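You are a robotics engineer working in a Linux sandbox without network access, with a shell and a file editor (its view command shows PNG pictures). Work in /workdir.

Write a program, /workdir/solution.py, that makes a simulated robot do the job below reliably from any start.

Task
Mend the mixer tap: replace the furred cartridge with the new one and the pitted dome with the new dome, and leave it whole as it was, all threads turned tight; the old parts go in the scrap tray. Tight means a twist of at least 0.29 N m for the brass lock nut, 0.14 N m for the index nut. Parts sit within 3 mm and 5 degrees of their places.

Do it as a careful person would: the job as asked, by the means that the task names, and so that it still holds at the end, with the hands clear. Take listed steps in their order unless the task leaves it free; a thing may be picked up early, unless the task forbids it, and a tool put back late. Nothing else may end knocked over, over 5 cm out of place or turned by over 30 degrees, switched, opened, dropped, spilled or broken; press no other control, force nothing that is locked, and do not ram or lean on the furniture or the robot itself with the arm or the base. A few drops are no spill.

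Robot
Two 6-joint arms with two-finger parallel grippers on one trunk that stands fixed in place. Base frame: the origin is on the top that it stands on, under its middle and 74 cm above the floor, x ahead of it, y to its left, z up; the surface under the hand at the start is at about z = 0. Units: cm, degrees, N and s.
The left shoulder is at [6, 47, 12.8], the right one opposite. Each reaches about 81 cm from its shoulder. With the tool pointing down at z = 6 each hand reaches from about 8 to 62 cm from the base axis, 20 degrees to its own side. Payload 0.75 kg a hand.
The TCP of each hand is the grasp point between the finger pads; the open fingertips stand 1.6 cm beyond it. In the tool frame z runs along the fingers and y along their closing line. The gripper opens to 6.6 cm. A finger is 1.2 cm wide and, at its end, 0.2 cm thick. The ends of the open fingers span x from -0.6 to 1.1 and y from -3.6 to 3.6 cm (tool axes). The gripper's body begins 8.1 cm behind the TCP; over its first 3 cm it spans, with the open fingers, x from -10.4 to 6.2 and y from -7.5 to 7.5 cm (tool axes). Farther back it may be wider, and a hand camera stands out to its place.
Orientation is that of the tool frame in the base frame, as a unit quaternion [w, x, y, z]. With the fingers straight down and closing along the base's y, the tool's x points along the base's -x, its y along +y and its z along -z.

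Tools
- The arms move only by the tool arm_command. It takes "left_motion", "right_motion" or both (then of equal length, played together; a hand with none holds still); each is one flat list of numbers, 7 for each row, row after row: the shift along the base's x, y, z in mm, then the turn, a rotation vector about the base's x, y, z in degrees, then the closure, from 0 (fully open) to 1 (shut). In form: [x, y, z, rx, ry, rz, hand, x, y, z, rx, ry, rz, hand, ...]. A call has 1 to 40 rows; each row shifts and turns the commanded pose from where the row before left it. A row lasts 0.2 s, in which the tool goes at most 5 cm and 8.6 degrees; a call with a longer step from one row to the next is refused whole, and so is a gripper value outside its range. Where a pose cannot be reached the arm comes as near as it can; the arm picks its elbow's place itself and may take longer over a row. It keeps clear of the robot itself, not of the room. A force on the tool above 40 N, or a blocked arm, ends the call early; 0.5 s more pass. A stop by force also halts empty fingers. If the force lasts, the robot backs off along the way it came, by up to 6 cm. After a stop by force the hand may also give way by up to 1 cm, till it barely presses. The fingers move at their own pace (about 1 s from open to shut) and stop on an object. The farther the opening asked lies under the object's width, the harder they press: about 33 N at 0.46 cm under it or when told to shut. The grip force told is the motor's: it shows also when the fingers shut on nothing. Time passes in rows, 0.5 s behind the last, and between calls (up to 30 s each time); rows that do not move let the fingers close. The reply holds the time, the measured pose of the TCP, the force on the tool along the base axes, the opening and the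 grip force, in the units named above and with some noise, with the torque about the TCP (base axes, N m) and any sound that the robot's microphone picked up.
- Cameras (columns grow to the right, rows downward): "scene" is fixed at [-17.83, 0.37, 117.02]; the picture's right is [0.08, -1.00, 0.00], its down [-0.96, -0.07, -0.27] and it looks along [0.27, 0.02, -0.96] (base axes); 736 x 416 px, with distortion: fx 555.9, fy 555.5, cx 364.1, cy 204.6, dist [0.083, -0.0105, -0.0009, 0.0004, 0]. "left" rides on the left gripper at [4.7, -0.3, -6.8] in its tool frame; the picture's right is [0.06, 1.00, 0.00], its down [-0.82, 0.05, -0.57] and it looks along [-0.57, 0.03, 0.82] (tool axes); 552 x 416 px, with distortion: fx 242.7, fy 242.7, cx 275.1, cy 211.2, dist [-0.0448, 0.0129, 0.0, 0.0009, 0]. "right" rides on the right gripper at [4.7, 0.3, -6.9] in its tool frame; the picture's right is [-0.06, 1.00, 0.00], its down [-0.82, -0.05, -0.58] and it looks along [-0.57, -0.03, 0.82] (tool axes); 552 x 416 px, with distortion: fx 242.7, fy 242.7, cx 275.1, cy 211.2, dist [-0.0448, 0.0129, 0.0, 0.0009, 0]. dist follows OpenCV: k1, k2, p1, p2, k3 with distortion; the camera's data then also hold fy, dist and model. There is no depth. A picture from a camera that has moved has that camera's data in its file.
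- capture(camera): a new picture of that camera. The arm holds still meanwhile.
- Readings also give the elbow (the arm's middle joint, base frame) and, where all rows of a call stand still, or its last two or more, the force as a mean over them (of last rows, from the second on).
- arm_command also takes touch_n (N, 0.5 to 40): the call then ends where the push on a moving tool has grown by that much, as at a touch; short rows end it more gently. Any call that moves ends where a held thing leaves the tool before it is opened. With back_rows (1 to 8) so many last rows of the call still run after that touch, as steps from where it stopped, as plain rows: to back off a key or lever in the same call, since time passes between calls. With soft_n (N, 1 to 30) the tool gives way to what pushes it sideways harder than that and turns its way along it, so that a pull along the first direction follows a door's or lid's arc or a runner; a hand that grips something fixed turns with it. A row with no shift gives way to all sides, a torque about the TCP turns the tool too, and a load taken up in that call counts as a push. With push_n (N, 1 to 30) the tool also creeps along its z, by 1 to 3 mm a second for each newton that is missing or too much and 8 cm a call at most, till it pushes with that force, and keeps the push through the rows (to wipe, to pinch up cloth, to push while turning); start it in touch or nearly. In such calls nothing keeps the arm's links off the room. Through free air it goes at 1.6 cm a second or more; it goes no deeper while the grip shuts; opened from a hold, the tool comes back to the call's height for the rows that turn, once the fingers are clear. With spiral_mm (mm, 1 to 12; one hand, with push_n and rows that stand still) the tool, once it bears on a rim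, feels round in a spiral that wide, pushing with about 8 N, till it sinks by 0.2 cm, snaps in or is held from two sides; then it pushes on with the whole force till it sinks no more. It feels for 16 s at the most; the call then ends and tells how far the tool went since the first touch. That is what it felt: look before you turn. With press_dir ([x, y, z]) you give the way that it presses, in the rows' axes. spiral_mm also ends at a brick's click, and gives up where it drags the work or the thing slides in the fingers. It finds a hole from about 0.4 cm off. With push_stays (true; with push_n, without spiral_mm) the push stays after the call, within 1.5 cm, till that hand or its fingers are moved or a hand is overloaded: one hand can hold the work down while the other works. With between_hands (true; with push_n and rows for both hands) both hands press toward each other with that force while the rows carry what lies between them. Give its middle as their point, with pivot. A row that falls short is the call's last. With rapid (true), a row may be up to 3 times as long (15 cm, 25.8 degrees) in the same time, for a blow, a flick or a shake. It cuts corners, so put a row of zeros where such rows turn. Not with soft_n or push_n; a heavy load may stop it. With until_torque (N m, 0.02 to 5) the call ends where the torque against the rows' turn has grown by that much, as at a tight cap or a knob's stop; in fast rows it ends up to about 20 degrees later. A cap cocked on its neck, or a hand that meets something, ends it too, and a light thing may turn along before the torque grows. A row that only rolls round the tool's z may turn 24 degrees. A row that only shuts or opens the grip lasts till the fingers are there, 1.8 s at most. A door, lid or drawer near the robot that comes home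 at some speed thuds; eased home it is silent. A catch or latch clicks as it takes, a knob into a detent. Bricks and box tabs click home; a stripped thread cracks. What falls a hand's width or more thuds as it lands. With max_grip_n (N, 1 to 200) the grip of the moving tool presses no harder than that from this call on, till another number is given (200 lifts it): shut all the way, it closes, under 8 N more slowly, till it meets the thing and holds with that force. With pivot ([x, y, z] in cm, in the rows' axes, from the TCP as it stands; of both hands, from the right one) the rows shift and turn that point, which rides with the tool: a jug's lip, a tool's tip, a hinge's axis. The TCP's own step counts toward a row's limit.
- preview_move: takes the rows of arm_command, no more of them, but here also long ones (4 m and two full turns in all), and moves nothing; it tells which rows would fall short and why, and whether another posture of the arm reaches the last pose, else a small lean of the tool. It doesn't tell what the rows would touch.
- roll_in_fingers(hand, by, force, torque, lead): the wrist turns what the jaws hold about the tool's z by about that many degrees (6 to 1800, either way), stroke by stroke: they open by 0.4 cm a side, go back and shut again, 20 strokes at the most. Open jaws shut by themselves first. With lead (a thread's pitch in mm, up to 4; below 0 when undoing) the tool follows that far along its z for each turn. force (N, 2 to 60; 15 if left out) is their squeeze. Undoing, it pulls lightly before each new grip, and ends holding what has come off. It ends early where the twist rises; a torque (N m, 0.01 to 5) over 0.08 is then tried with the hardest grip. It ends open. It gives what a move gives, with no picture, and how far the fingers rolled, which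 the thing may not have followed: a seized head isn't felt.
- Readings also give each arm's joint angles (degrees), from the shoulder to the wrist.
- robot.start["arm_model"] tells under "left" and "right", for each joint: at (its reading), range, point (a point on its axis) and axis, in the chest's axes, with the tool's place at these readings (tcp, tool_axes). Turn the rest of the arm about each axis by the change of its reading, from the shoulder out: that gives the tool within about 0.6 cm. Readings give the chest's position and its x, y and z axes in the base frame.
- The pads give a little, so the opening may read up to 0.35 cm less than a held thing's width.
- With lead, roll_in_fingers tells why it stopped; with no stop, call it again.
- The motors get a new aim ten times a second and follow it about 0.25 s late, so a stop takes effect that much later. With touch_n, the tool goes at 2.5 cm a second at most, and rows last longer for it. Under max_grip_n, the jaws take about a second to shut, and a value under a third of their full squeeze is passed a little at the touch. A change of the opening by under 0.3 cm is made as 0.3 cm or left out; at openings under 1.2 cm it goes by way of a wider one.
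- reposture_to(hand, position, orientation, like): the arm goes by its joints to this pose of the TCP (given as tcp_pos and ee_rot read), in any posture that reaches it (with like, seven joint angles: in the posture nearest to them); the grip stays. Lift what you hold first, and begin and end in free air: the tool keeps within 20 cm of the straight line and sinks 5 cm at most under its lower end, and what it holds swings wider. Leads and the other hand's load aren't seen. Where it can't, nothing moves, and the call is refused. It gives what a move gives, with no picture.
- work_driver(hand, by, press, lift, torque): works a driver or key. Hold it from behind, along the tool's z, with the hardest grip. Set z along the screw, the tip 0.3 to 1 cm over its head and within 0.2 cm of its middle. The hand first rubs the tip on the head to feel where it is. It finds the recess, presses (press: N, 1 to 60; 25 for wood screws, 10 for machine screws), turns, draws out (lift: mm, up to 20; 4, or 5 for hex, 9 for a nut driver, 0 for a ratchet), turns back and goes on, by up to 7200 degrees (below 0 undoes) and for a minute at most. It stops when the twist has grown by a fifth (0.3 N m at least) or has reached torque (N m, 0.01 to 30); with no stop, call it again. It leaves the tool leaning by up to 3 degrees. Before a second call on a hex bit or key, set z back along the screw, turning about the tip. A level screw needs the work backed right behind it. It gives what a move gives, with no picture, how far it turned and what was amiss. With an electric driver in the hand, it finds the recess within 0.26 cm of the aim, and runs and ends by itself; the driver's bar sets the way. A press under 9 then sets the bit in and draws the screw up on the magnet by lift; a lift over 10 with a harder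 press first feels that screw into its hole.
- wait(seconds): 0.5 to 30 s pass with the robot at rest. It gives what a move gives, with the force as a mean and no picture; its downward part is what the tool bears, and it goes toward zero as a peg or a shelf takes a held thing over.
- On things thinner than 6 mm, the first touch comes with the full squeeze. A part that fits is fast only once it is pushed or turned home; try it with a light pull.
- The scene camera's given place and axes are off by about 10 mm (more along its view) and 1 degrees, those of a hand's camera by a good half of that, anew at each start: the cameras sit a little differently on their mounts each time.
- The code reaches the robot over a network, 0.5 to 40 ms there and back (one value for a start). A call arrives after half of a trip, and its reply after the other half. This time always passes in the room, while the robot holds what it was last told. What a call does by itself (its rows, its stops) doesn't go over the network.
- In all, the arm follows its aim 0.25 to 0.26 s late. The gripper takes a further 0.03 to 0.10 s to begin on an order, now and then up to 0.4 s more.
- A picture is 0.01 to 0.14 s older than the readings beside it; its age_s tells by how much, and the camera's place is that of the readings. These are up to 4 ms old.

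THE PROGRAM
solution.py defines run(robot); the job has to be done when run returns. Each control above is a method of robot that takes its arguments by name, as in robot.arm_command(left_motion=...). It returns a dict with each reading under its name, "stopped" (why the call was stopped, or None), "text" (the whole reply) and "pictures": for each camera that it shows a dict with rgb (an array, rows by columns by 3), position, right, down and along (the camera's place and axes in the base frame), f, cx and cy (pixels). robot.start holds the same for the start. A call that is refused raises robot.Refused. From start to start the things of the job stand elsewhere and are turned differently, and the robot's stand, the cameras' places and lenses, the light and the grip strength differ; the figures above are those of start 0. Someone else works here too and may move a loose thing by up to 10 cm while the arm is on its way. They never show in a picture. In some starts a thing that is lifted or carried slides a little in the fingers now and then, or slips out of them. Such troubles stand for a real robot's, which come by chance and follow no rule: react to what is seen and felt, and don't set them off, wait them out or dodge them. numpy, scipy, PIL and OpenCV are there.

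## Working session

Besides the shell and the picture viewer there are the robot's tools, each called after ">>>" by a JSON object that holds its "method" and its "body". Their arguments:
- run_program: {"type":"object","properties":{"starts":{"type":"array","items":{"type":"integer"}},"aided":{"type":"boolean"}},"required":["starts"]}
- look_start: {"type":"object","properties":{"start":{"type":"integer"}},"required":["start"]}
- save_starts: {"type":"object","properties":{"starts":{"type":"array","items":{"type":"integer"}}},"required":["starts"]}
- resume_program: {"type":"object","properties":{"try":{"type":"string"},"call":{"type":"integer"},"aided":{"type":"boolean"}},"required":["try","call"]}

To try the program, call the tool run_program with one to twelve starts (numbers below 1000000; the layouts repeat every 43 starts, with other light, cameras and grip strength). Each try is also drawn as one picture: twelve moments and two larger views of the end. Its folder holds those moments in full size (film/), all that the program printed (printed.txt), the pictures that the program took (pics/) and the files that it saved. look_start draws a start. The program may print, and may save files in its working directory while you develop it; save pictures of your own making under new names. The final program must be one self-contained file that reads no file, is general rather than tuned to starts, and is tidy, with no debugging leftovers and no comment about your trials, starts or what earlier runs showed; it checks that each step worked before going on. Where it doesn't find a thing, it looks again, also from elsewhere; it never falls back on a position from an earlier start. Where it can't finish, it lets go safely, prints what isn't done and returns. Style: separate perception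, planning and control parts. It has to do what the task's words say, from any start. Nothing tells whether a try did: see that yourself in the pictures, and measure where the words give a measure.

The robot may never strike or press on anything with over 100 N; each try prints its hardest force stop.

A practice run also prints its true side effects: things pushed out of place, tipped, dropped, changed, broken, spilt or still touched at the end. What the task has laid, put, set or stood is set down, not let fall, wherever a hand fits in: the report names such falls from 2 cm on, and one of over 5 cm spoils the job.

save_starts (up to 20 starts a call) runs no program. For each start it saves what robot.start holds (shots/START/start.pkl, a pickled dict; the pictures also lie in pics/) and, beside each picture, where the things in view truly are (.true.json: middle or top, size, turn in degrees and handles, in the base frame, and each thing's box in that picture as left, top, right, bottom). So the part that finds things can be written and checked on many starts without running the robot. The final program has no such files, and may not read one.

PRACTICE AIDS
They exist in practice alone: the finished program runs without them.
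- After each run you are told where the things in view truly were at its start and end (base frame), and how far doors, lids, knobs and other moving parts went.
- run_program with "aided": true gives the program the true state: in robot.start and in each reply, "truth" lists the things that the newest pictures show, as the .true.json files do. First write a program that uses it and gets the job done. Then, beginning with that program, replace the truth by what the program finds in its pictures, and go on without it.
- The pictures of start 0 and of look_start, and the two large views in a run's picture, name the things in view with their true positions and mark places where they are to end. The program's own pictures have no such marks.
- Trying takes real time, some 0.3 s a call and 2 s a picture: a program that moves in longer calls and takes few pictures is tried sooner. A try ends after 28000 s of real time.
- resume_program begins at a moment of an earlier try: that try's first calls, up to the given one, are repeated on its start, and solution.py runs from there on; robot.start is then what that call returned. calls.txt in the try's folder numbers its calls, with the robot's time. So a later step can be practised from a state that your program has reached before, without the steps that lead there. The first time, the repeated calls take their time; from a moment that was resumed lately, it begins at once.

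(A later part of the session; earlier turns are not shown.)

```bash
cd /workdir/runs/046_start105 && grep -n "TEXT" log.txt | head -5 | cut -c1-400; N=$(grep -m1 "TEXT.*stop" log.txt | awk '{print $1}'); echo $N; awk -v n=$N '$1>n-45 && $1<n+25' steps.txt | cut -c1-200
```

```text
25: 111    TEXT arm_command ['stopped in row 2 (right hand): the force on the tool passed its limit at 40 N (the readings are from after the stop); the commanded pose is now the measured one']
47: 245   TEXT arm_command ['heard: pop']
223: 919    TEXT arm_command ['heard: snap']
111
68 r detach/grip_on_tap/open/rest [ 19.9  -10.97  24.68] j6 3 F [ 0.  -0.5  1.4] tw 0.02 w 4.00 lag [-0.46 -0.3  -0.27  0.35 -0.07 -0.17]
69 r grip_on_tap/go/glide/travel [24.15  0.16 24.54] j6 120 F [ -5.3 -11.7  -6.3] tw 0.09 w 4.00 lag [-0.31  1.22 -4.44  0.08  2.04  0.42]
70 r see_on_tap/look/picture/rest [24.15  0.16 24.56] j6 120 F [ -5.  -12.   -6.5] tw 0.04 w 4.00 lag [-0.32  1.16 -4.3   0.08  1.96  0.32]
72 r settle/settle/glide/travel [24.2   0.32 24.87] j6 120 F [ -4.3 -12.   -6.3] tw 0.05 w 4.00 lag [ 0.24  0.69 -3.38  0.07  1.68  0.32]
73 r settle/settle/glide/travel [24.15  0.24 24.94] j6 120 F [ -3.6 -11.6  -5. ] tw 0.04 w 4.00 lag [ 0.34  0.51 -3.05 -0.02  1.3   0.22]
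74 r settle/settle/glide/travel [24.25  0.68 25.44] j6 120 F [-0.9 -3.  -4.4] tw -0.06 w 4.00 lag [ 0.32 -0.99 -2.24 -0.14  0.65 -0.21]
75 r settle/settle/glide/travel [23.95  0.17 24.8 ] j6 120 F [ 4.6 12.4  5. ] tw 0.16 w 4.00 lag [ 0.14 -0.3  -3.17  0.06  1.84  0.26]
76 r settle/settle/glide/travel [24.07  0.21 24.75] j6 120 F [-0.6 -0.7  1.4] tw -0.03 w 4.00 lag [-0.39  0.67 -3.66  0.26  1.76 -0.43]
77 r settle/settle/glide/travel [24.2   0.28 24.56] j6 120 F [-4.4 -8.2 -5.1] tw -0.05 w 4.00 lag [-0.19  0.7  -4.5   0.12  2.16 -0.02]
78 r settle/settle/glide/travel [24.17  0.36 24.59] j6 120 F [ 1.  -0.4 -0.7] tw 0.03 w 4.00 lag [ 0.38  0.85 -5.17 -0.14  2.47  0.57]
79 r settle/settle/glide/travel [24.03  0.21 24.9 ] j6 120 F [-2.4 -7.3 -5.2] tw 0.01 w 4.00 lag [ 0.31  0.83 -4.83 -0.16  2.03  0.25]
80 r grip_on_tap/_come_down/slide/lean [24.18  0.6  23.38] j6 120 F [ 5.4 13.4  5.5] tw -0.08 w 4.00 lag [-0.05 -0.85 -2.68 -0.04  1.42 -0.06]
81 r grip_on_tap/_come_down/slide/lean [24.12  0.42 22.54] j6 120 F [ 5.2 14.1  5.6] tw -0.02 w 4.00 lag [-0.05 -0.94 -2.14 -0.04  1.04  0.32]
82 r grip_on_tap/_come_down/slide/lean [24.18  0.55 21.92] j6 120 F [ 5.8 13.8  4.3] tw 0.02 w 4.00 lag [ 0.   -1.75 -0.46 -0.03  0.16  0.32]
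83 r grip_on_tap/_come_down/slide/lean [24.16  0.49 21.94] j6 120 F [ 1.7  2.4 -1.1] tw -0.03 w 4.00 lag [ 0.03 -1.81 -0.47 -0.03 -0.01  0.32]
84 r grip_on_tap/_come_down/slide/lean [24.15  0.54 21.88] j6 120 F [ 4.8 12.2  3.8] tw -0.05 w 4.00 lag [ 0.02 -1.59 -0.66 -0.04  0.32  0.32]
85 r grip_on_tap/_come_down/slide/lean [24.16  0.55 21.56] j6 120 F [ 5.8 12.5  5.5] tw 0.01 w 4.00 lag [-0.07 -1.41 -1.29 -0.05  0.8   0.32]
86 r settle/settle/nudge/travel [23.91 -0.14 21.67] j6 120 F [ 0.2  0.8 -1.5] tw -0.01 w 4.00 lag [-0.06 -1.46 -1.01 -0.04  0.35  0.12]
87 r settle/settle/glide/travel [24.1   0.35 22.1 ] j6 120 F [-2.8 -5.5 -3.9] tw -0.01 w 4.00 lag [-0.06 -1.76 -0.24 -0.04 -0.56 -0.22]
88 r settle/settle/glide/travel [24.16  0.54 22.23] j6 120 F [-0.1  1.6  0.3] tw -0.12 w 4.00 lag [-0.07 -1.96  0.51 -0.05 -0.65 -0.01]
89 r settle/settle/glide/travel [24.17  0.62 21.96] j6 120 F [4.  9.5 2.7] tw 0.10 w 4.00 lag [-0.09 -1.82 -0.05 -0.06  0.03  0.39]
90 r settle/settle/glide/travel [23.93 -0.05 21.69] j6 120 F [4.3 9.1 2.6] tw 0.11 w 4.00 lag [-0.08 -1.52 -0.8  -0.05  0.8   0.19]
91 r settle/settle/glide/travel [24.42  1.22 22.53] j6 120 F [ -6.3 -16.1  -4.9] tw -0.07 w 4.07 lag [-0.11 -0.59 -0.91  0.04 -0.62  0.  ]
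92 r settle/settle/glide/travel [24.15  0.49 21.66] j6 120 F [ 3.8 11.7  4. ] tw 0.07 w 4.00 lag [-0.34 -1.61 -0.7   0.04  0.33  0.33]
93 r settle/settle/nudge/travel [24.01  0.12 21.6 ] j6 120 F [-0.7 -1.5 -2.6] tw 0.06 w 4.00 lag [-0.34 -1.64 -0.75  0.04  0.29  0.13]
94 r fetch/detach/grip_on_tap/close [24.18  0.25 21.62] j6 120 F [5.1 9.6 1.2] tw 0.07 w 2.26 lag [-0.22 -1.58 -0.82  0.05  0.87  0.13]
95 r fetch/detach/unscrew/lean [24.19  0.34 21.61] j6 120 F [-11.5 -30.3 -22.7] tw 0.19 w 2.26 lag [-0.06 -1.47 -3.17  0.05 -0.89  0.17]
96 r detach/unscrew/roll/roll [24.12  0.41 21.62] j6 74 F [-4.  -9.3 -3.5] tw -0.05 w 2.26 lag [-0.13 -1.75 -2.67 -0.04 -1.21 -0.83]
97 r detach/unscrew/roll/roll [24.12  0.42 21.61] j6 27 F [0.2 1.5 0.9] tw -0.09 w 2.22 lag [-0.09 -1.58 -2.99 -0.16 -0.91 -0.33]
98 r detach/unscrew/roll/roll [24.11  0.44 21.63] j6 -20 F [-12.4 -29.  -21.8] tw -0.10 w 2.22 lag [-0.18 -1.78 -2.59  0.04 -1.2  -0.43]
99 r detach/unscrew/roll/roll [24.09  0.43 21.62] j6 -67 F [-2.7 -4.4 -2. ] tw -0.10 w 2.22 lag [-0.32 -1.75 -2.66  0.36 -1.19 -0.83]
100 r detach/unscrew/roll/roll [24.08  0.41 21.62] j6 -114 F [ 0.5  1.4 -0.6] tw -0.12 w 2.22 lag [-0.25 -1.53 -3.06  0.15 -0.91 -0.73]
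101 r fetch/detach/unscrew/press [24.08  0.42 21.63] j6 -114 F [ -9.  -23.1 -19.5] tw -0.09 w 2.22 lag [-0.25 -1.12 -4.36  0.15 -0.02 -0.23]
102 r unscrew/_grip_again/release/relax [24.09  0.4  21.63] j6 -115 F [-2.9 -9.4 -8.4] tw 0.08 w 2.22 lag [ 0.01 -0.86 -2.35 -0.03  0.03  0.26]
103 r _grip_again/release/open/rest [24.11  0.7  21.95] j6 -115 F [-2.1 -6.3 -4. ] tw 0.06 w 3.44 lag [-0.13 -0.88 -1.66  0.06  0.43  0.26]
104 r unscrew/_grip_again/roll/roll [24.12  0.81 22.19] j6 120 F [ 0.5 -0.1 -0.3] tw 0.04 w 3.44 lag [-0.15 -0.9  -1.16  0.05  0.44  0.63]
105 r settle/settle/glide/travel [24.13  0.53 21.57] j6 120 F [ 5.2 12.7  5.2] tw 0.03 w 3.44 lag [-0.37 -1.93 -0.47 -0.04  0.4   0.21]
106 r settle/settle/nudge/travel [24.06  0.24 21.55] j6 120 F [-0.3  1.9 -1.6] tw 0.09 w 3.44 lag [-0.37 -1.93 -0.51 -0.15  0.15  0.21]
107 r settle/settle/nudge/travel [24.1   0.29 21.53] j6 120 F [ 5.1 11.   3.1] tw 0.02 w 3.44 lag [-0.39 -1.92 -0.57 -0.06  0.15  0.21]
108 r settle/settle/nudge/travel [24.11  0.34 21.64] j6 120 F [ 5.3 14.   4.7] tw 0.07 w 3.44 lag [-0.39 -1.79 -0.59 -0.06  0.22  0.21]
109 r unscrew/_grip_again/shut_on/close [24.12  0.34 21.64] j6 120 F [ 4.3 12.5  3.9] tw 0.05 w 2.26 lag [-0.38 -1.36 -1.32 -0.05  0.88  0.21]
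110 r fetch/detach/unscrew/lean [24.13  0.38 21.65] j6 120 F [ -9.1 -23.6 -20. ] tw 0.01 w 2.26 lag [ 0.02 -0.98 -4.02 -0.17 -0.55  0.01]
111 r detach/unscrew/roll/roll [24.15  0.39 21.63] j6 81 F [-2.6 -6.7 -0.4] tw 0.13 w 2.26 lag [-0.04 -1.53 -3.08  0.05 -1.34 -8.19]
112 r detach/unscrew/roll/roll [24.15  0.41 21.66] j6 36 F [-4.5 -9.2 -2.3] tw -0.12 w 2.26 lag [ 0.34 -0.53  0.99 -0.92 -0.79 -1.2 ]
113 r detach/unscrew/roll/roll [24.14  0.42 21.63] j6 -11 F [-5.2 -6.2 -0.8] tw -0.16 w 2.26 lag [ 0.4  -1.9   3.35 -1.14 -2.76 -1.3 ]
114 r detach/unscrew/roll/roll [24.15  0.42 21.62] j6 -58 F [-3.4 -7.7  0. ] tw -0.04 w 2.26 lag [ 0.33 -3.52  6.22 -0.93 -5.08 -1.3 ]
115 r detach/unscrew/roll/roll [24.14  0.44 21.62] j6 -106 F [ -4.3 -11.6  -3.5] tw -0.07 w 2.26 lag [-0.14 -4.22  7.48  0.29 -6.01 -1.2 ]
116 r fetch/detach/unscrew/press [24.14  0.46 21.62] j6 -106 F [ -4.1 -10.2  -4.5] tw -0.09 w 2.29 lag [-0.14 -4.71  7.77  0.28 -6.25 -0.7 ]
117 r unscrew/_grip_again/release/relax [24.12  0.39 21.58] j6 -106 F [ -5.6 -12.8 -12.9] tw 0.10 w 2.33 lag [  0.01  -8.89  12.55  -0.07 -10.02   0.12]
118 r _grip_again/release/open/rest [24.26  0.6  22.32] j6 -106 F [ 0.5  1.4 -3.4] tw 0.12 w 3.40 lag [-0.09 -9.   14.5   0.43 -9.99  0.02]
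119 r unscrew/_grip_again/roll/roll [24.46  0.57 22.78] j6 119 F [-0.1 -0.1 -1.6] tw 0.06 w 3.40 lag [-0.   -0.27 -1.13  0.73  0.4   0.68]
120 r settle/settle/glide/travel [24.25  0.14 22.79] j6 120 F [ 5.7 12.3  5.5] tw 0.08 w 3.40 lag [-0.52 -0.94 -0.15  1.   -0.01  0.01]
121 r settle/settle/glide/travel [24.15  0.27 21.8 ] j6 120 F [-0.3  0.7  2.2] tw -0.05 w 3.40 lag [-0.58  1.28 -1.33  1.04  0.82 -0.45]
122 r settle/settle/nudge/travel [24.17  0.34 21.39] j6 120 F [-3.9 -7.3 -2.6] tw -0.06 w 3.40 lag [-0.58  0.8  -1.33  1.1   0.37 -0.45]
123 r settle/settle/glide/travel [24.25  0.88 22.99] j6 120 F [-2.9 -5.9 -3.3] tw -0.06 w 3.40 lag [-0.63  1.15 -2.29  1.13  0.48 -0.76]
124 r settle/settle/glide/travel [23.99  0.42 21.7 ] j6 120 F [0.6 0.9 2.1] tw -0.07 w 3.40 lag [-0.67  0.97 -0.74  0.9   0.31 -0.56]
125 r settle/settle/nudge/travel [24.34  0.24 21.54] j6 120 F [0.4 1.3 2.3] tw 0.04 w 3.40 lag [-0.69  0.92 -0.96  0.68  0.32 -0.56]
126 r settle/settle/glide/travel [24.31  0.77 24.  ] j6 120 F [1.4 4.2 0. ] tw -0.05 w 3.40 lag [-0.7  -0.35 -1.32  1.23  0.68 -0.56]
127 r settle/settle/glide/travel [24.1   0.39 21.74] j6 120 F [-0.2 -0.9  1.1] tw -0.00 w 3.40 lag [-0.7   0.87 -0.64  1.13  0.28  0.13]
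128 r unscrew/_grip_again/shut_on/close [24.07  0.38 21.72] j6 120 F [-0.4  0.1  0.8] tw 0.03 w 2.29 lag [-0.65  0.82 -0.59  0.95  0.15  0.03]
129 r fetch/detach/unscrew/lean [24.07  0.41 21.74] j6 120 F [ -9.2 -22.3 -20.2] tw 0.02 w 2.29 lag [-0.21 -0.13 -3.04  0.87 -0.23 -0.22]
130 r detach/unscrew/roll/roll [24.07  0.38 21.73] j6 74 F [-2.2 -6.5 -3.2] tw -0.09 w 2.29 lag [ 0.1  -0.21 -2.92  0.07 -0.43 -1.02]
131 r detach/unscrew/roll/roll [24.1   0.39 21.77] j6 27 F [ -7.  -20.2 -12.2] tw -0.13 w 2.29 lag [ 0.42 -0.99 -1.48 -0.72 -1.59 -1.22]
132 r detach/unscrew/roll/roll [24.15  0.45 21.86] j6 -20 F [ -9.9 -25.5 -19.6] tw -0.12 w 2.29 lag [ 0.51 -2.92  2.14 -0.92 -4.34 -1.32]
133 r detach/unscrew/roll/roll [24.15  0.48 21.9 ] j6 -67 F [-11.2 -27.2 -19.1] tw -0.06 w 2.33 lag [ 0.38 -4.72  5.45 -0.64 -6.82 -1.22]
134 r detach/unscrew/roll/roll [24.12  0.46 21.91] j6 -114 F [ -5.8 -13.5  -4.2] tw -0.04 w 2.29 lag [ 0.04 -4.62  5.31  0.25 -6.78 -0.92]
135 r fetch/detach/unscrew/press [24.13  0.48 21.93] j6 -115 F [-10.3 -26.7 -21.8] tw -0.05 w 2.29 lag [ 0.03 -4.46  4.46  0.29 -6.18 -0.5 ]
```

```bash
cd /workdir/runs && for d in 03[3-9]_* 04[0-6]_*; do grep "passed its limit\|out of reach" $d/log.txt 2>/dev/null| while read n rest; do echo -n "$d "; awk -v n=$n '$1==n' $d/steps.txt | cut -c1-130; done; done; echo; grep -h "settle failed" 046_*/log.txt | cut -c1-100
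```

```text
033_start13 700 l mount/lower_onto_tap/slide/lean [34.21 -4.47 18.71] j6 22 F [-1.  1. -1.] tw 0.02 w 3.33 lag [0.34 3.57 3.37 1.35 3.76 0.26]
033_start13 797 l mount/lower_onto_tap/slide/lean [33.98 -3.66 17.15] j6 23 F [-0.8  2.  -1.4] tw 0.10 w 3.37 lag [0.38 4.9  3.19 1.33 5.06 0.
033_start13 914 l mount/lower_onto_tap/slide/lean [33.99 -3.65 16.98] j6 23 F [-1.2  1.5 -2. ] tw 0.04 w 3.37 lag [0.   5.46 3.39 1.31 5.62 0.
039_start0 921 r look_at/go/glide/travel [-16.59 -48.3   21.32] j6 153 F [-5.6 -1.   0.9] tw -0.11 w 5.94 lag [-134.38  -13.41   12.45   13.3
039_start0 922 r look_at/go/glide/travel [ -6.02 -42.23  22.83] j6 175 F [ 1.7 -0.7  3.2] tw 0.03 w 5.94 lag [-217.2    51.29  -28.53   55.61
039_start0 925 r let_go/release/open/rest [ -5.97 -42.14  22.82] j6 176 F [-1.4  0.   2.7] tw 0.11 w 6.59 lag [-0.79 -0.19 -2.1   0.23 -0.14 
039_start0 927 r let_go/release/open/rest [ -5.99 -42.1   22.83] j6 176 F [ 0.9 -1.7  3. ] tw -0.07 w 6.59 lag [-0.47  0.12 -1.96  0.36  0.41
039_start0 929 r let_go/release/open/rest [ -5.99 -42.1   22.83] j6 176 F [ 1.6 -1.8  2.7] tw -0.07 w 6.59 lag [-0.28 -0.1  -1.95  0.24  0.52
039_start0 931 r let_go/release/open/rest [ -5.99 -42.1   22.83] j6 176 F [ 1.2 -2.3  3.2] tw -0.07 w 6.59 lag [-0.28 -0.1  -1.95  0.24  0.52
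039_start0 935 r retreat/go/glide/travel [ -6.31 -41.94  23.35] j6 163 F [ 1.6 -0.6 -3.3] tw -0.09 w 6.59 lag [  40.57   12.5    -7.06  -45.5
039_start0 936 r retreat/go/glide/travel [ -6.47 -41.97  23.47] j6 165 F [ 0.8 -0.4 -2.7] tw 0.14 w 6.59 lag [  39.33   12.98   -6.95  -45.03
039_start9 1017 r look_at/go/glide/travel [51.96  3.67 23.57] j6 4 F [-2.9 -4.  -1.1] tw 0.10 w 5.94 lag [ 24.77 -46.56  66.73   0.2   21.16 
039_start9 1018 r look_at/go/glide/travel [51.95  3.72 23.61] j6 4 F [-1.5 -1.7  0.9] tw 0.07 w 5.94 lag [ 25.35 -47.47  68.02  -0.02  21.44 
040_start7 373 r grip/_come_down_and_shut/shut_on/close [ 38.89 -31.6    2.6 ] j6 -46 F [2.1 0.1 4.5] tw -0.00 w 5.82 lag [-0.35  2.21  0.82 
043_start0 623 r turn_over/grip/open/rest [-24.23 -36.37   8.19] j6 -128 F [0.1 0.6 3.6] tw -0.04 w 6.05 lag [-0.24 -0.65  0.12  0.1   0.12  
043_start0 043_start0 043_start23 349 r look_at/go/glide/travel [-0.17 -2.94 24.29] j6 -25 F [0.1 8.4 2.7] tw 0.05 w 6.01 lag [ 36.73  10.21 -12.   -30.57  13.76 12
043_start23 350 r look_at/go/glide/travel [ 5.19 -1.95 24.07] j6 -57 F [ -0.3 -12.3  -4.6] tw -0.07 w 6.01 lag [ 43.33  -8.48  17.88 -27.7  -1
043_start23 353 r look_at/go/glide/travel [ 5.32 -1.95 23.98] j6 -57 F [  0.  -10.8  -4.1] tw -0.05 w 6.01 lag [ 1.23 -6.94  8.35  0.87 -9.11 
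043_start23 354 r look_at/go/glide/travel [ 5.5  -1.89 23.87] j6 -57 F [-0.9  4.4  2.8] tw -0.08 w 6.01 lag [-27.55 -46.97  61.14   8.02 -33.0
043_start23 355 r look_at/go/glide/travel [ 5.58 -1.93 23.88] j6 -58 F [ 1.2 -8.3 -4.3] tw -0.05 w 6.01 lag [-28.15 -47.61  61.93   8.97 -34.0
043_start23 358 r look_at/go/glide/travel [ 5.56 -1.92 23.87] j6 -58 F [  0.5 -11.1  -4. ] tw -0.12 w 6.01 lag [  1.32  -8.34   9.57   2.09 -1
043_start23 359 r look_at/go/glide/travel [ 5.71 -1.88 23.8 ] j6 -59 F [ 0.4 -8.2 -4. ] tw -0.07 w 6.01 lag [-32.29 -45.97  60.11   9.77 -34.9
043_start23 360 r look_at/go/glide/travel [ 5.73 -1.95 23.75] j6 -59 F [ -0.7 -11.8  -5.2] tw -0.08 w 6.01 lag [-32.82 -46.63  60.68  10.34 -3
043_start23 363 r look_at/go/glide/travel [ 5.73 -1.95 23.75] j6 -59 F [  1.5 -12.4  -4.3] tw -0.06 w 6.01 lag [  1.38  -9.89  10.8    3.42 -1
043_start23 364 r look_at/go/glide/travel [ 5.96 -1.81 23.72] j6 -59 F [ 0.1 -0.5  0.6] tw -0.07 w 6.01 lag [-25.62 -47.75  61.81  11.11 -36.4
043_start23 365 r look_at/go/glide/travel [ 6.23 -1.79 23.65] j6 -62 F [  0.4 -12.2  -5.2] tw -0.04 w 6.01 lag [-26.19 -48.54  62.51  12.66 -3
043_start23 369 r look_at/go/glide/travel [ 6.56 -1.74 23.7 ] j6 -60 F [ -0.2 -12.8  -5.1] tw -0.06 w 6.01 lag [  1.1  -11.13  11.7    6.43 -1
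043_start23 370 r look_at/go/glide/travel [ 7.22 -1.71 23.65] j6 -62 F [-0.2 -4.8 -2.2] tw -0.07 w 6.01 lag [-20.78 -17.09  19.97  13.68 -26.9
043_start23 371 r look_at/go/glide/travel [ 6.1  -1.72 23.43] j6 -72 F [ 1.  -8.1 -1.7] tw -0.10 w 6.01 lag [-24.37 -18.13  20.28  18.73 -27.7
043_start23 374 r look_at/go/glide/travel [ 6.13 -1.72 23.42] j6 -72 F [ 0.4 -7.  -3.7] tw -0.14 w 6.01 lag [  1.34 -12.93  13.     6.56 -14.1
043_start23 375 r look_at/go/glide/travel [ 7.01 -1.68 23.15] j6 -72 F [-0.8  3.3  2.3] tw -0.06 w 6.01 lag [-26.27  -6.72   4.98  19.71 -25.8
043_start23 376 r look_at/go/glide/travel [ 6.94 -1.78 22.91] j6 -72 F [ 1.1 -2.1 -0.6] tw -0.03 w 6.01 lag [-26.92  -7.23   4.86  20.25 -26.2
043_start23 379 r look_at/go/glide/travel [ 6.6  -1.82 22.92] j6 -73 F [-1.   5.2  1.8] tw -0.03 w 6.01 lag [  1.14 -13.94  -2.65  -1.38 -11.8
043_start23 380 r look_at/go/glide/travel [ 7.62 -1.69 20.59] j6 -73 F [-0.7  1.   2.3] tw -0.12 w 6.01 lag [-20.57  -3.4  -14.62  17.62  -4.7
043_start23 381 r look_at/go/glide/travel [ 7.44 -1.51 19.32] j6 -78 F [-1.1 10.2  1.4] tw -0.05 w 6.01 lag [-22.09 -17.81   9.47  19.89 -25.1
043_start23 385 r wider_views/go/glide/travel [ 8.46 -1.7  20.16] j6 -60 F [ 0.1 -8.2 -3.7] tw 0.04 w 6.01 lag [  1.26 -24.09 -10.02  -1.44 -1
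043_start23 386 r wider_views/go/glide/travel [ 8.75 -1.58 19.53] j6 -60 F [-0.2 -3.5  0.9] tw 0.07 w 6.01 lag [-64.09 -79.73  69.51   9.84 -6
043_start23 387 r wider_views/go/glide/travel [ 8.74 -1.5  19.31] j6 -60 F [-0.8  3.4  2.5] tw -0.08 w 6.01 lag [-64.68 -80.22  69.55  10.39 -
043_start23 391 r look_at/go/glide/travel [17.86 -4.65 19.1 ] j6 -64 F [ -4.4 -11.3  -3.5] tw -0.09 w 6.01 lag [-49.38 -24.84  22.03   2.19 -2
043_start23 392 r look_at/go/glide/travel [17.95 -4.61 19.06] j6 -64 F [ -3.  -11.4  -3.2] tw -0.08 w 6.01 lag [ 22.26  -4.75 -10.41  -8.23 -3
043_start23 393 r look_at/go/glide/travel [18.61 -4.82 18.92] j6 -67 F [0.  2.1 2.8] tw -0.06 w 6.01 lag [ 22.82  -5.33 -11.09  -6.39 -36.82  
043_start23 457 r look_at/go/glide/travel [-0.22 -3.15 24.01] j6 -23 F [-0.4  9.   3. ] tw 0.09 w 6.61 lag [ 36.32   9.91  -9.98 -29.84  11.87
043_start23 458 r look_at/go/glide/travel [ 5.79 -2.16 23.69] j6 -57 F [  0.1 -11.6  -5.9] tw -0.08 w 6.61 lag [ 43.52  -8.33  17.49 -26.37 -1
043_start23 461 r look_at/go/glide/travel [ 5.93 -2.22 23.66] j6 -57 F [ -0.5 -12.   -4.5] tw -0.03 w 6.61 lag [ 1.25 -6.52  7.06  0.98 -7.56 
043_start23 462 r look_at/go/glide/travel [ 5.99 -2.14 23.59] j6 -57 F [-1.1  1.7  3.3] tw 0.00 w 6.61 lag [-27.35 -46.86  60.21   9.45 -32.52
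043_start23 463 r look_at/go/glide/travel [ 6.08 -2.13 23.59] j6 -58 F [-0.7 -3.2 -0.3] tw -0.09 w 6.61 lag [-27.95 -47.43  60.76  10.4  -33.0
043_start23 466 r look_at/go/glide/travel [ 6.18 -2.08 23.48] j6 -59 F [ 0.2 -9.3 -4.1] tw -0.06 w 6.61 lag [ 1.36 -8.52  8.94  2.51 -9.18  4.
043_start23 467 r look_at/go/glide/travel [ 6.29 -2.03 23.45] j6 -59 F [-0.1  0.4  1.7] tw -0.13 w 6.61 lag [-32.03 -46.21  59.46  11.6  -34.3
043_start23 468 r look_at/go/glide/travel [ 6.27 -1.99 23.4 ] j6 -59 F [-0.3  4.5  2.3] tw -0.07 w 6.61 lag [-32.61 -46.75  59.91  12.15 -34.7
043_start23 471 r look_at/go/glide/travel [ 6.28 -1.99 23.41] j6 -59 F [ 0.  -7.2 -2.3] tw -0.10 w 6.61 lag [  1.43  -9.63   9.61   3.73 -10.0
043_start23 472 r look_at/go/glide/travel [ 6.71 -2.08 23.26] j6 -60 F [ 0.1 -5.5 -2.1] tw -0.04 w 6.61 lag [-25.17 -48.1   61.02  13.01 -36.2
043_start23 473 r look_at/go/glide/travel [ 7.17 -1.79 23.19] j6 -65 F [  0.7 -10.4  -4.4] tw -0.05 w 6.61 lag [-25.89 -49.19  62.25  15.6  -3
043_start23 477 r look_at/go/glide/travel [ 7.16 -1.77 23.33] j6 -66 F [  0.5 -11.8  -4.9] tw -0.08 w 6.61 lag [  0.51 -10.76  10.19  15.68  -
043_start23 478 r look_at/go/glide/travel [13.94 -1.29 22.92] j6 -73 F [ -1.2 -12.4  -3.8] tw 0.14 w 6.61 lag [-17.19 -20.69  22.59  27.44 -26
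043_start23 482 r look_at/go/glide/travel [12.42 -1.01 21.24] j6 -91 F [ 0.8 11.9  2.6] tw -0.08 w 6.61 lag [-5.97 -6.87 -4.78 16.99  0.54 28.
043_start23 488 r look_at/go/glide/travel [19.46 -0.63 17.03] j6 -47 F [ -2.3 -12.9  -2.9] tw 0.08 w 6.61 lag [ -2.26 -17.79  12.84  24.64 -17
043_start23 489 r look_at/go/glide/travel [22.81 -0.23 14.03] j6 -99 F [-1.1 -3.5 -2.7] tw 0.03 w 6.61 lag [-10.04  -2.69 -26.15  37.4   24.09
043_start23 551 r look_at/go/glide/travel [-7.39 -5.82 36.15] j6 24 F [ 5.5 -8.4 -6.5] tw 0.01 w 6.61 lag [ 21.31  14.57 -20.1  -22.19  12.13 
043_start23 552 r look_at/go/glide/travel [-7.38 -5.82 36.15] j6 24 F [ 5.  -5.7 -5.8] tw 0.01 w 6.61 lag [ 20.91  10.34  11.49 -15.1   -1.39 
043_start23 555 r look_at/go/glide/travel [-5.43 -4.77 38.26] j6 6 F [ 2.1 -8.5 -7. ] tw -0.10 w 6.61 lag [-45.08 -30.79  47.07  16.1   -6.99 
043_start23 556 r look_at/go/glide/travel [-5.5  -4.57 38.18] j6 6 F [ 2.6 -6.6 -6.1] tw -0.06 w 6.61 lag [-45.63 -38.42  77.93  16.76 -31.39 
043_start23 623 r look_at/go/glide/travel [ 0.05 -2.99 24.18] j6 -28 F [-1.2  8.5  1.8] tw 0.11 w 6.61 lag [ 37.94   9.22  -8.86 -31.13  10.72
043_start23 624 r look_at/go/glide/travel [ 5.28 -1.99 23.92] j6 -57 F [  0.5 -12.3  -5.2] tw -0.07 w 6.61 lag [ 44.07  -8.54  18.18 -27.77 -1
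043_start23 627 r look_at/go/glide/travel [ 5.39 -2.03 23.86] j6 -58 F [  0.5 -12.   -3.7] tw -0.07 w 6.61 lag [ 1.87 -7.24  8.36  0.92 -8.1  
043_start23 628 r look_at/go/glide/travel [ 5.42 -2.   23.84] j6 -58 F [ 0.6 -9.  -2.7] tw -0.04 w 6.61 lag [ -3.53  -1.79  -1.11   8.17 -30.6
043_start23 629 r look_at/go/glide/travel [ 5.8  -2.84 22.6 ] j6 -64 F [-1.  13.7  3. ] tw -0.07 w 6.61 lag [ -5.1   -2.64  20.47  12.46 -53.4
043_start23 635 r free_hand/go/glide/travel [ 5.69 -2.87 22.65] j6 -64 F [-1.2  7.9  0.3] tw 0.06 w 6.61 lag [  2.17 -12.7   -4.06  -1.68  -7.
044_start3 375 r set_down/go/glide/travel [ 14.97 -23.87   9.68] j6 -97 F [0.7 0.9 1.7] tw -0.03 w 1.51 lag [  0.     9.6    3.41 -17.37  -3.
046_start105 111 r detach/unscrew/roll/roll [24.15  0.39 21.63] j6 81 F [-2.6 -6.7 -0.4] tw 0.13 w 2.26 lag [-0.04 -1.53 -3.08  0.05 -1.34 -8.1
046_start108 1117 r detach/rises/slide/lean [24.05  0.01 21.69] j6 -90 F [-0.9 -2.2  0. ] tw -0.01 w 2.28 lag [-0.5  -5.24 -2.06 -2.42  0.33  0
046_start108 1119 r detach/rises/slide/lean [24.05  0.01 21.74] j6 -90 F [ 0.6 -2.3 -0.6] tw 0.02 w 2.28 lag [-0.65 -5.74 -2.4  -2.65  0.42  0.
046_start108 1167 r detach/rises/slide/lean [24.04  0.02 22.04] j6 -90 F [ 0.7  8.5 10.3] tw 0.04 w 2.32 lag [-0.24 -4.05 -2.78 -1.94  0.52  0.
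046_start109 734 r measure/look/picture/rest [ 60.61 -44.69   6.64] j6 7 F [2.7 0.5 2.7] tw 0.03 w 6.59 lag [0.37 2.09 1.57 0.62 1.42 0.72]
046_start109 828 r settle/settle/glide/travel [ 59.97 -44.31   7.38] j6 4 F [ 1.5 -0.7  2.6] tw 0.01 w 6.42 lag [-2.74  5.27  2.71 -2.65  0.8  
046_start109 829 r settle/settle/glide/travel [ 59.97 -44.32   7.37] j6 5 F [-0.8  0.   4.4] tw -0.00 w 6.42 lag [-2.73  5.35  2.55 -2.65  0.2 

 105    settle failed [-0.08 -0.18 -0.1 ]
 917    settle failed [0.09 0.18 0.02]
 925    settle failed [ 0.04 -0.11 -0.34]
  97    settle failed [-0.08 -0.1   0.01]
 582    settle failed [-0.04  0.09 -0.03]
 665    settle failed [-0.08 -0.17 -0.24]
 498    settle failed [ 0.08  0.2  -0.17]
 873    settle failed [0.01 0.1  0.03]
 213    settle failed [0.05 0.22 0.46]
 574    settle failed [0.07 0.07 0.03]
 637    settle failed [-0.05  0.13 -0.15]
 968    settle failed [-0.08  0.11 -0.18]
 488    settle failed [0.08 0.11 0.13]
  79    settle failed [0.07 0.16 0.3 ]
  93    settle failed [0.1  0.24 0.1 ]
 960    settle failed [ 0.06  0.15 -0.11]
 797    settle failed [-0.07 -0.05  0.14]
 964    settle failed [ 0.05  0.12 -0.12]
1170    settle failed [ 0.11 -0.11  0.1 ]
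 738    settle failed [-0.1  -0.07 -0.03]
 870    settle failed [ 0.04 -0.1   0.  ]
 431    settle failed [0.1 0.1 0. ]
 520    settle failed [ 0.07 -0.08 -0.34]
 921    settle failed [-0.12 -0.02  0.05]
 929    settle failed [ 0.01  0.11 -0.02]
1011    settle failed [0.06 0.18 0.46]
1148    settle failed [-0.01  0.17 -0.01]
 343    settle failed [ 0.06  0.11 -0.11]
 491    settle failed [-0.11 -0.09 -0.24]
 584    settle failed [-0.04 -0.23  0.17]
 733    settle failed [-0.3  -0.13 -0.81]
 743    settle failed [ 0.2  -0.21  0.24]
 767    settle failed [-0.26  0.04 -0.77]
 813    settle failed [-0.18  0.05 -0.47]
 823    settle failed [-0.16 -0.4  -0.69]
 833    settle failed [-0.47  0.92  0.08]
 583    settle failed [ 0.03  0.08 -0.11]
 840    settle failed [0.04 0.2  0.04]
 928    settle failed [-0.09  0.1   0.14]
 162    settle failed [0.05 0.13 0.07]
1006    settle failed [-0.11 -0.19  0.14]
```

```bash
cd /workdir/runs && grep -h "_tighten.*-> \[.*, 0\.[0-9]*\]" 046_*/log.txt | cut -c1-260; cat ../dev/x_exp.py | head -60
```

```text
 724    _tighten [0.15, 3.00, 0.29] [0.10, 0.10, 0.10] 10.00 -> [155.00, 0.44] z 15.74 [0.15 0.14 0.15 0.11 0.18 0.14 0.11 0.12 0.15 0.17 0.15 0.16 0.13 0.41 0.58 0.62 0.49 0.34 0.6 ]
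1094    _tighten [0.08, 4.50, 0.14] [0.10, 0.10, 0.10] 10.00 -> [49.00, 0.24] z 21.69 [0.09 0.1  0.17 0.25 0.36 0.34 0.38]
 718    _tighten [0.15, 3.00, 0.29] [0.10, 0.10, 0.10] 10.00 -> [143.00, 0.49] z 15.80 [0.11 0.14 0.09 0.11 0.1  0.15 0.15 0.14 0.16 0.15 0.15 0.15 0.16 0.44 0.66]
1077    _tighten [0.08, 4.50, 0.14] [0.10, 0.10, 0.10] 10.00 -> [60.00, 0.23] z 21.70 [0.11 0.1  0.2  0.2  0.22 0.24 0.32 0.29 0.25 0.31 0.34 0.35 0.31]
 704    _tighten [0.15, 3.00, 0.29] [0.10, 0.10, 0.10] 10.00 -> [158.00, 0.53] z 15.67 [0.11 0.19 0.17 0.17 0.18 0.17 0.16 0.17 0.17 0.14 0.18 0.17 0.13 0.33 0.51 0.53 0.33 0.43 0.61 0.7 ]
1036    _tighten [0.08, 4.50, 0.14] [0.10, 0.10, 0.10] 10.00 -> [35.00, 0.25] z 21.83 [0.17 0.26 0.27 0.29 0.32 0.35 0.4 ]
 721    _tighten [0.15, 3.00, 0.29] [0.10, 0.10, 0.10] 10.00 -> [149.00, 0.58] z 15.99 [0.08 0.1  0.13 0.09 0.1  0.14 0.1  0.13 0.12 0.12 0.14 0.12 0.16 0.36 0.56 0.61 0.77]
1134    _tighten [0.08, 4.50, 0.14] [0.10, 0.10, 0.10] 10.00 -> [35.00, 0.24] z 21.92 [0.08 0.2  0.22 0.22 0.28 0.32 0.31]
 703    _tighten [0.15, 3.00, 0.29] [0.10, 0.10, 0.10] 10.00 -> [155.00, 0.46] z 15.63 [0.09 0.1  0.11 0.12 0.11 0.14 0.09 0.13 0.13 0.11 0.16 0.1  0.16 0.32 0.5  0.61 0.5  0.42 0.4 ]
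1076    _tighten [0.08, 4.50, 0.14] [0.10, 0.10, 0.10] 10.00 -> [49.00, 0.23] z 22.01 [0.08 0.07 0.17 0.28 0.3  0.31 0.36]
 756    _tighten [0.15, 3.00, 0.29] [0.10, 0.10, 0.10] 10.00 -> [226.00, 0.52] z 15.81 [0.11 0.17 0.13 0.12 0.13 0.1  0.14 0.13 0.14 0.14 0.15 0.09 0.12 0.16 0.18 0.16 0.15 0.12 0.14 0.42 0.62 0.7 ]
1129    _tighten [0.08, 4.50, 0.14] [0.10, 0.10, 0.10] 10.00 -> [35.00, 0.24] z 21.76 [0.15 0.29 0.28 0.29 0.31 0.32 0.34]
 989    _tighten [0.15, 3.00, 0.29] [0.10, 0.10, 0.10] 10.00 -> [156.00, 0.55] z 15.90 [0.14 0.1  0.16 0.11 0.18 0.14 0.14 0.18 0.17 0.11 0.13 0.16 0.16 0.3  0.32 0.6  0.7 ]
1333    _tighten [0.08, 4.50, 0.14] [0.10, 0.10, 0.10] 10.00 -> [38.00, 0.24] z 21.78 [0.11 0.19 0.23 0.27 0.28 0.26 0.31 0.33]
 696    _tighten [0.15, 3.00, 0.29] [0.10, 0.10, 0.10] 10.00 -> [152.00, 0.50] z 15.90 [0.11 0.11 0.13 0.17 0.14 0.16 0.15 0.17 0.14 0.18 0.14 0.13 0.16 0.49 0.34 0.43 0.56 0.68]
1035    _tighten [0.08, 4.50, 0.14] [0.10, 0.10, 0.10] 10.00 -> [38.00, 0.21] z 21.67 [0.14 0.2  0.28 0.31 0.33 0.3  0.28 0.3 ]
 718    _tighten [0.15, 3.00, 0.29] [0.10, 0.10, 0.10] 10.00 -> [163.00, 0.61] z 15.63 [0.1  0.07 0.11 0.09 0.1  0.1  0.08 0.12 0.12 0.12 0.11 0.13 0.13 0.13 0.1  0.55 0.78]
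1022    _tighten [0.08, 4.50, 0.14] [0.10, 0.10, 0.10] 40.00 -> [163.00, 0.23] z 21.35 [0.16 0.11 0.09 0.29 0.35]
1450    _tighten [0.08, 4.50, 0.14] [0.10, 0.10, 0.10] 10.00 -> [32.00, 0.23] z 21.64 [0.11 0.2  0.22 0.27 0.3  0.33]
 707    _tighten [0.15, 3.00, 0.29] [0.10, 0.10, 0.10] 10.00 -> [143.00, 0.51] z 15.84 [0.14 0.12 0.14 0.13 0.12 0.18 0.18 0.14 0.16 0.15 0.15 0.17 0.19 0.47 0.67]
 722    _tighten [0.15, 3.00, 0.29] [0.10, 0.10, 0.10] 10.00 -> [153.00, 0.50] z 15.63 [0.11 0.05 0.12 0.11 0.09 0.12 0.1  0.15 0.11 0.1  0.11 0.13 0.08 0.37 0.27 0.71]
1110    _tighten [0.08, 4.50, 0.14] [0.10, 0.10, 0.10] 10.00 -> [45.00, 0.23] z 21.90 [0.07 0.08 0.19 0.22 0.28 0.29 0.3  0.36]
 767    _tighten [0.15, 3.00, 0.29] [0.10, 0.10, 0.10] 10.00 -> [146.00, 0.59] z 15.93 [0.08 0.07 0.11 0.13 0.11 0.1  0.08 0.09 0.11 0.15 0.11 0.13 0.13 0.36 0.56 0.75]
1156    _tighten [0.08, 4.50, 0.14] [0.10, 0.10, 0.10] 10.00 -> [41.00, 0.27] z 21.83 [0.13 0.2  0.23 0.27 0.29 0.29 0.31 0.34 0.36]

VAR=dict(fine=0,rest=0)
def _follow(self, aims, **options):
    rows, q, pose = [], self.aim, self.chain.forward(self.aim)
    for n,aim in enumerate(aims):
        end = self.chain.forward(aim)
        parts = int(max(np.linalg.norm(end.p - pose.p) / 4.5, np.linalg.norm(rotvec_of(end.R @ pose.R.T)) / 8.2)) + 1
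        if VAR['fine'] and len(aims)<=3: parts=max(parts,min(6,int(np.abs(aim-q)[1:5].max()/VAR['fine'])+1))
        for k in range(1, parts + 1):
            step = self.chain.forward(q + (aim - q) * k / parts)
            rows.append(np.r_[(step.p - pose.p) * 10, rotvec_of(step.R @ pose.R.T)])
            pose = step
        q = aim
    self.aim = np.array(q)
    return self._send(rows+[np.zeros(6)]*VAR['rest'], **options)
Arm._follow=_follow
def run(robot):
    job=Job(Spy(robot)); h=job.right; h.anchor(); h.open(3.4); rng=np.random.default_rng(0)
    R,z=50.4,21.85
    P=lambda z,yaw=-10+117: hand_pose(at_height(h.chain.shoulder+level(-10)*R,z),yaw)
    for v in((0,0),(0,2),(0.35,0),(0.35,2)):
        VAR.update(fine=v[0],rest=v[1]); out=[]
        h.glide(h.model.reaching(P(25.5),26)); h.anchor(); h.glide(P(z),1.0); h.settle(P(z))
        for k in range(10):
            h.roll(235,step=20); h.relax(); h.roll(-235); n=DEV['n']; g=P(z+rng.uniform(-.15,.15))
            ok=h.settle(g,within=0.06); e=h.error(g); h.rest(2); e2=h.error(g); out.append((DEV['n']-n-1,np.linalg.norm(e[:2]),np.linalg.norm(e2[:2]),abs(e2[2])))
        out=np.array(out); log('VAR',v,'calls',out[:,0],'xy',out[:,1].mean().round(3),'after',out[:,2].mean().round(3),out[:,2].max().round(2),'z',out[:,3].mean().round(2),out[:,3].max().round(2),h.edges[:,1:5].ravel())
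```

```bash
cd /workdir/runs && grep "TEXT" 039_start0/log.txt | tail -9 | cut -c1-330; grep "TEXT" 043_start0/log.txt | tail -3 | cut -c1-330;  grep -h "TEXT.*out of reach" 0[34]*/log.txt | sed 's/^ *[0-9]* *//; s/[0-9.-]\+/#/g' | cut -c1-260 | sort | uniq -c
```

```text
 215   TEXT arm_command ['heard: pop']
 900    TEXT arm_command ['heard: thud']
 921    TEXT arm_command ['right hand out of reach, approached as far as the arm can: row 4 (row 4: joint 1 at its end (1 is at the shoulder); short by 0.4 cm and 2.0 degrees)']
 922    TEXT arm_command ['right hand out of reach, approached as far as the arm can: row 24 (row 24: joint 5, 6 at its end (1 is at the shoulder); short by 0.6 cm and 4.0 degrees)']
 935 TEXT arm_command ['right hand out of reach, approached as far as the arm can: row 4 (row 4: joint 5 at its end (1 is at the shoulder); short by 0.3 cm and 4.0 degrees)']
 936 TEXT arm_command ['right hand out of reach, approached as far as the arm can: row 1 (row 1: joint 5 at its end (1 is at the shoulder); short by 0.3 cm and 3.0 degrees)']
 272   TEXT arm_command ['heard: pop']
 326    TEXT arm_command ['heard: thud', 'stopped in row 11 (right hand): the held thing left the tool; the commanded pose is now the measured one']
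     12 TEXT arm_command ["right hand out of reach, approached as far as the arm can: row # (row #: the arm would meet the robot's body; short by # cm and # degrees)"]
     43 TEXT arm_command ['right hand out of reach, approached as far as the arm can: row # (row #: joint # at its end (# is at the shoulder); short by # cm and # degrees)']
      1 TEXT arm_command ['right hand out of reach, approached as far as the arm can: row # (row #: joint #, # at its end (# is at the shoulder); short by # cm and # degrees)']
      2 TEXT arm_command ['right hand out of reach, approached as far as the arm can: row # (row #: the arm is stretched; short by # cm and # degrees)']
```

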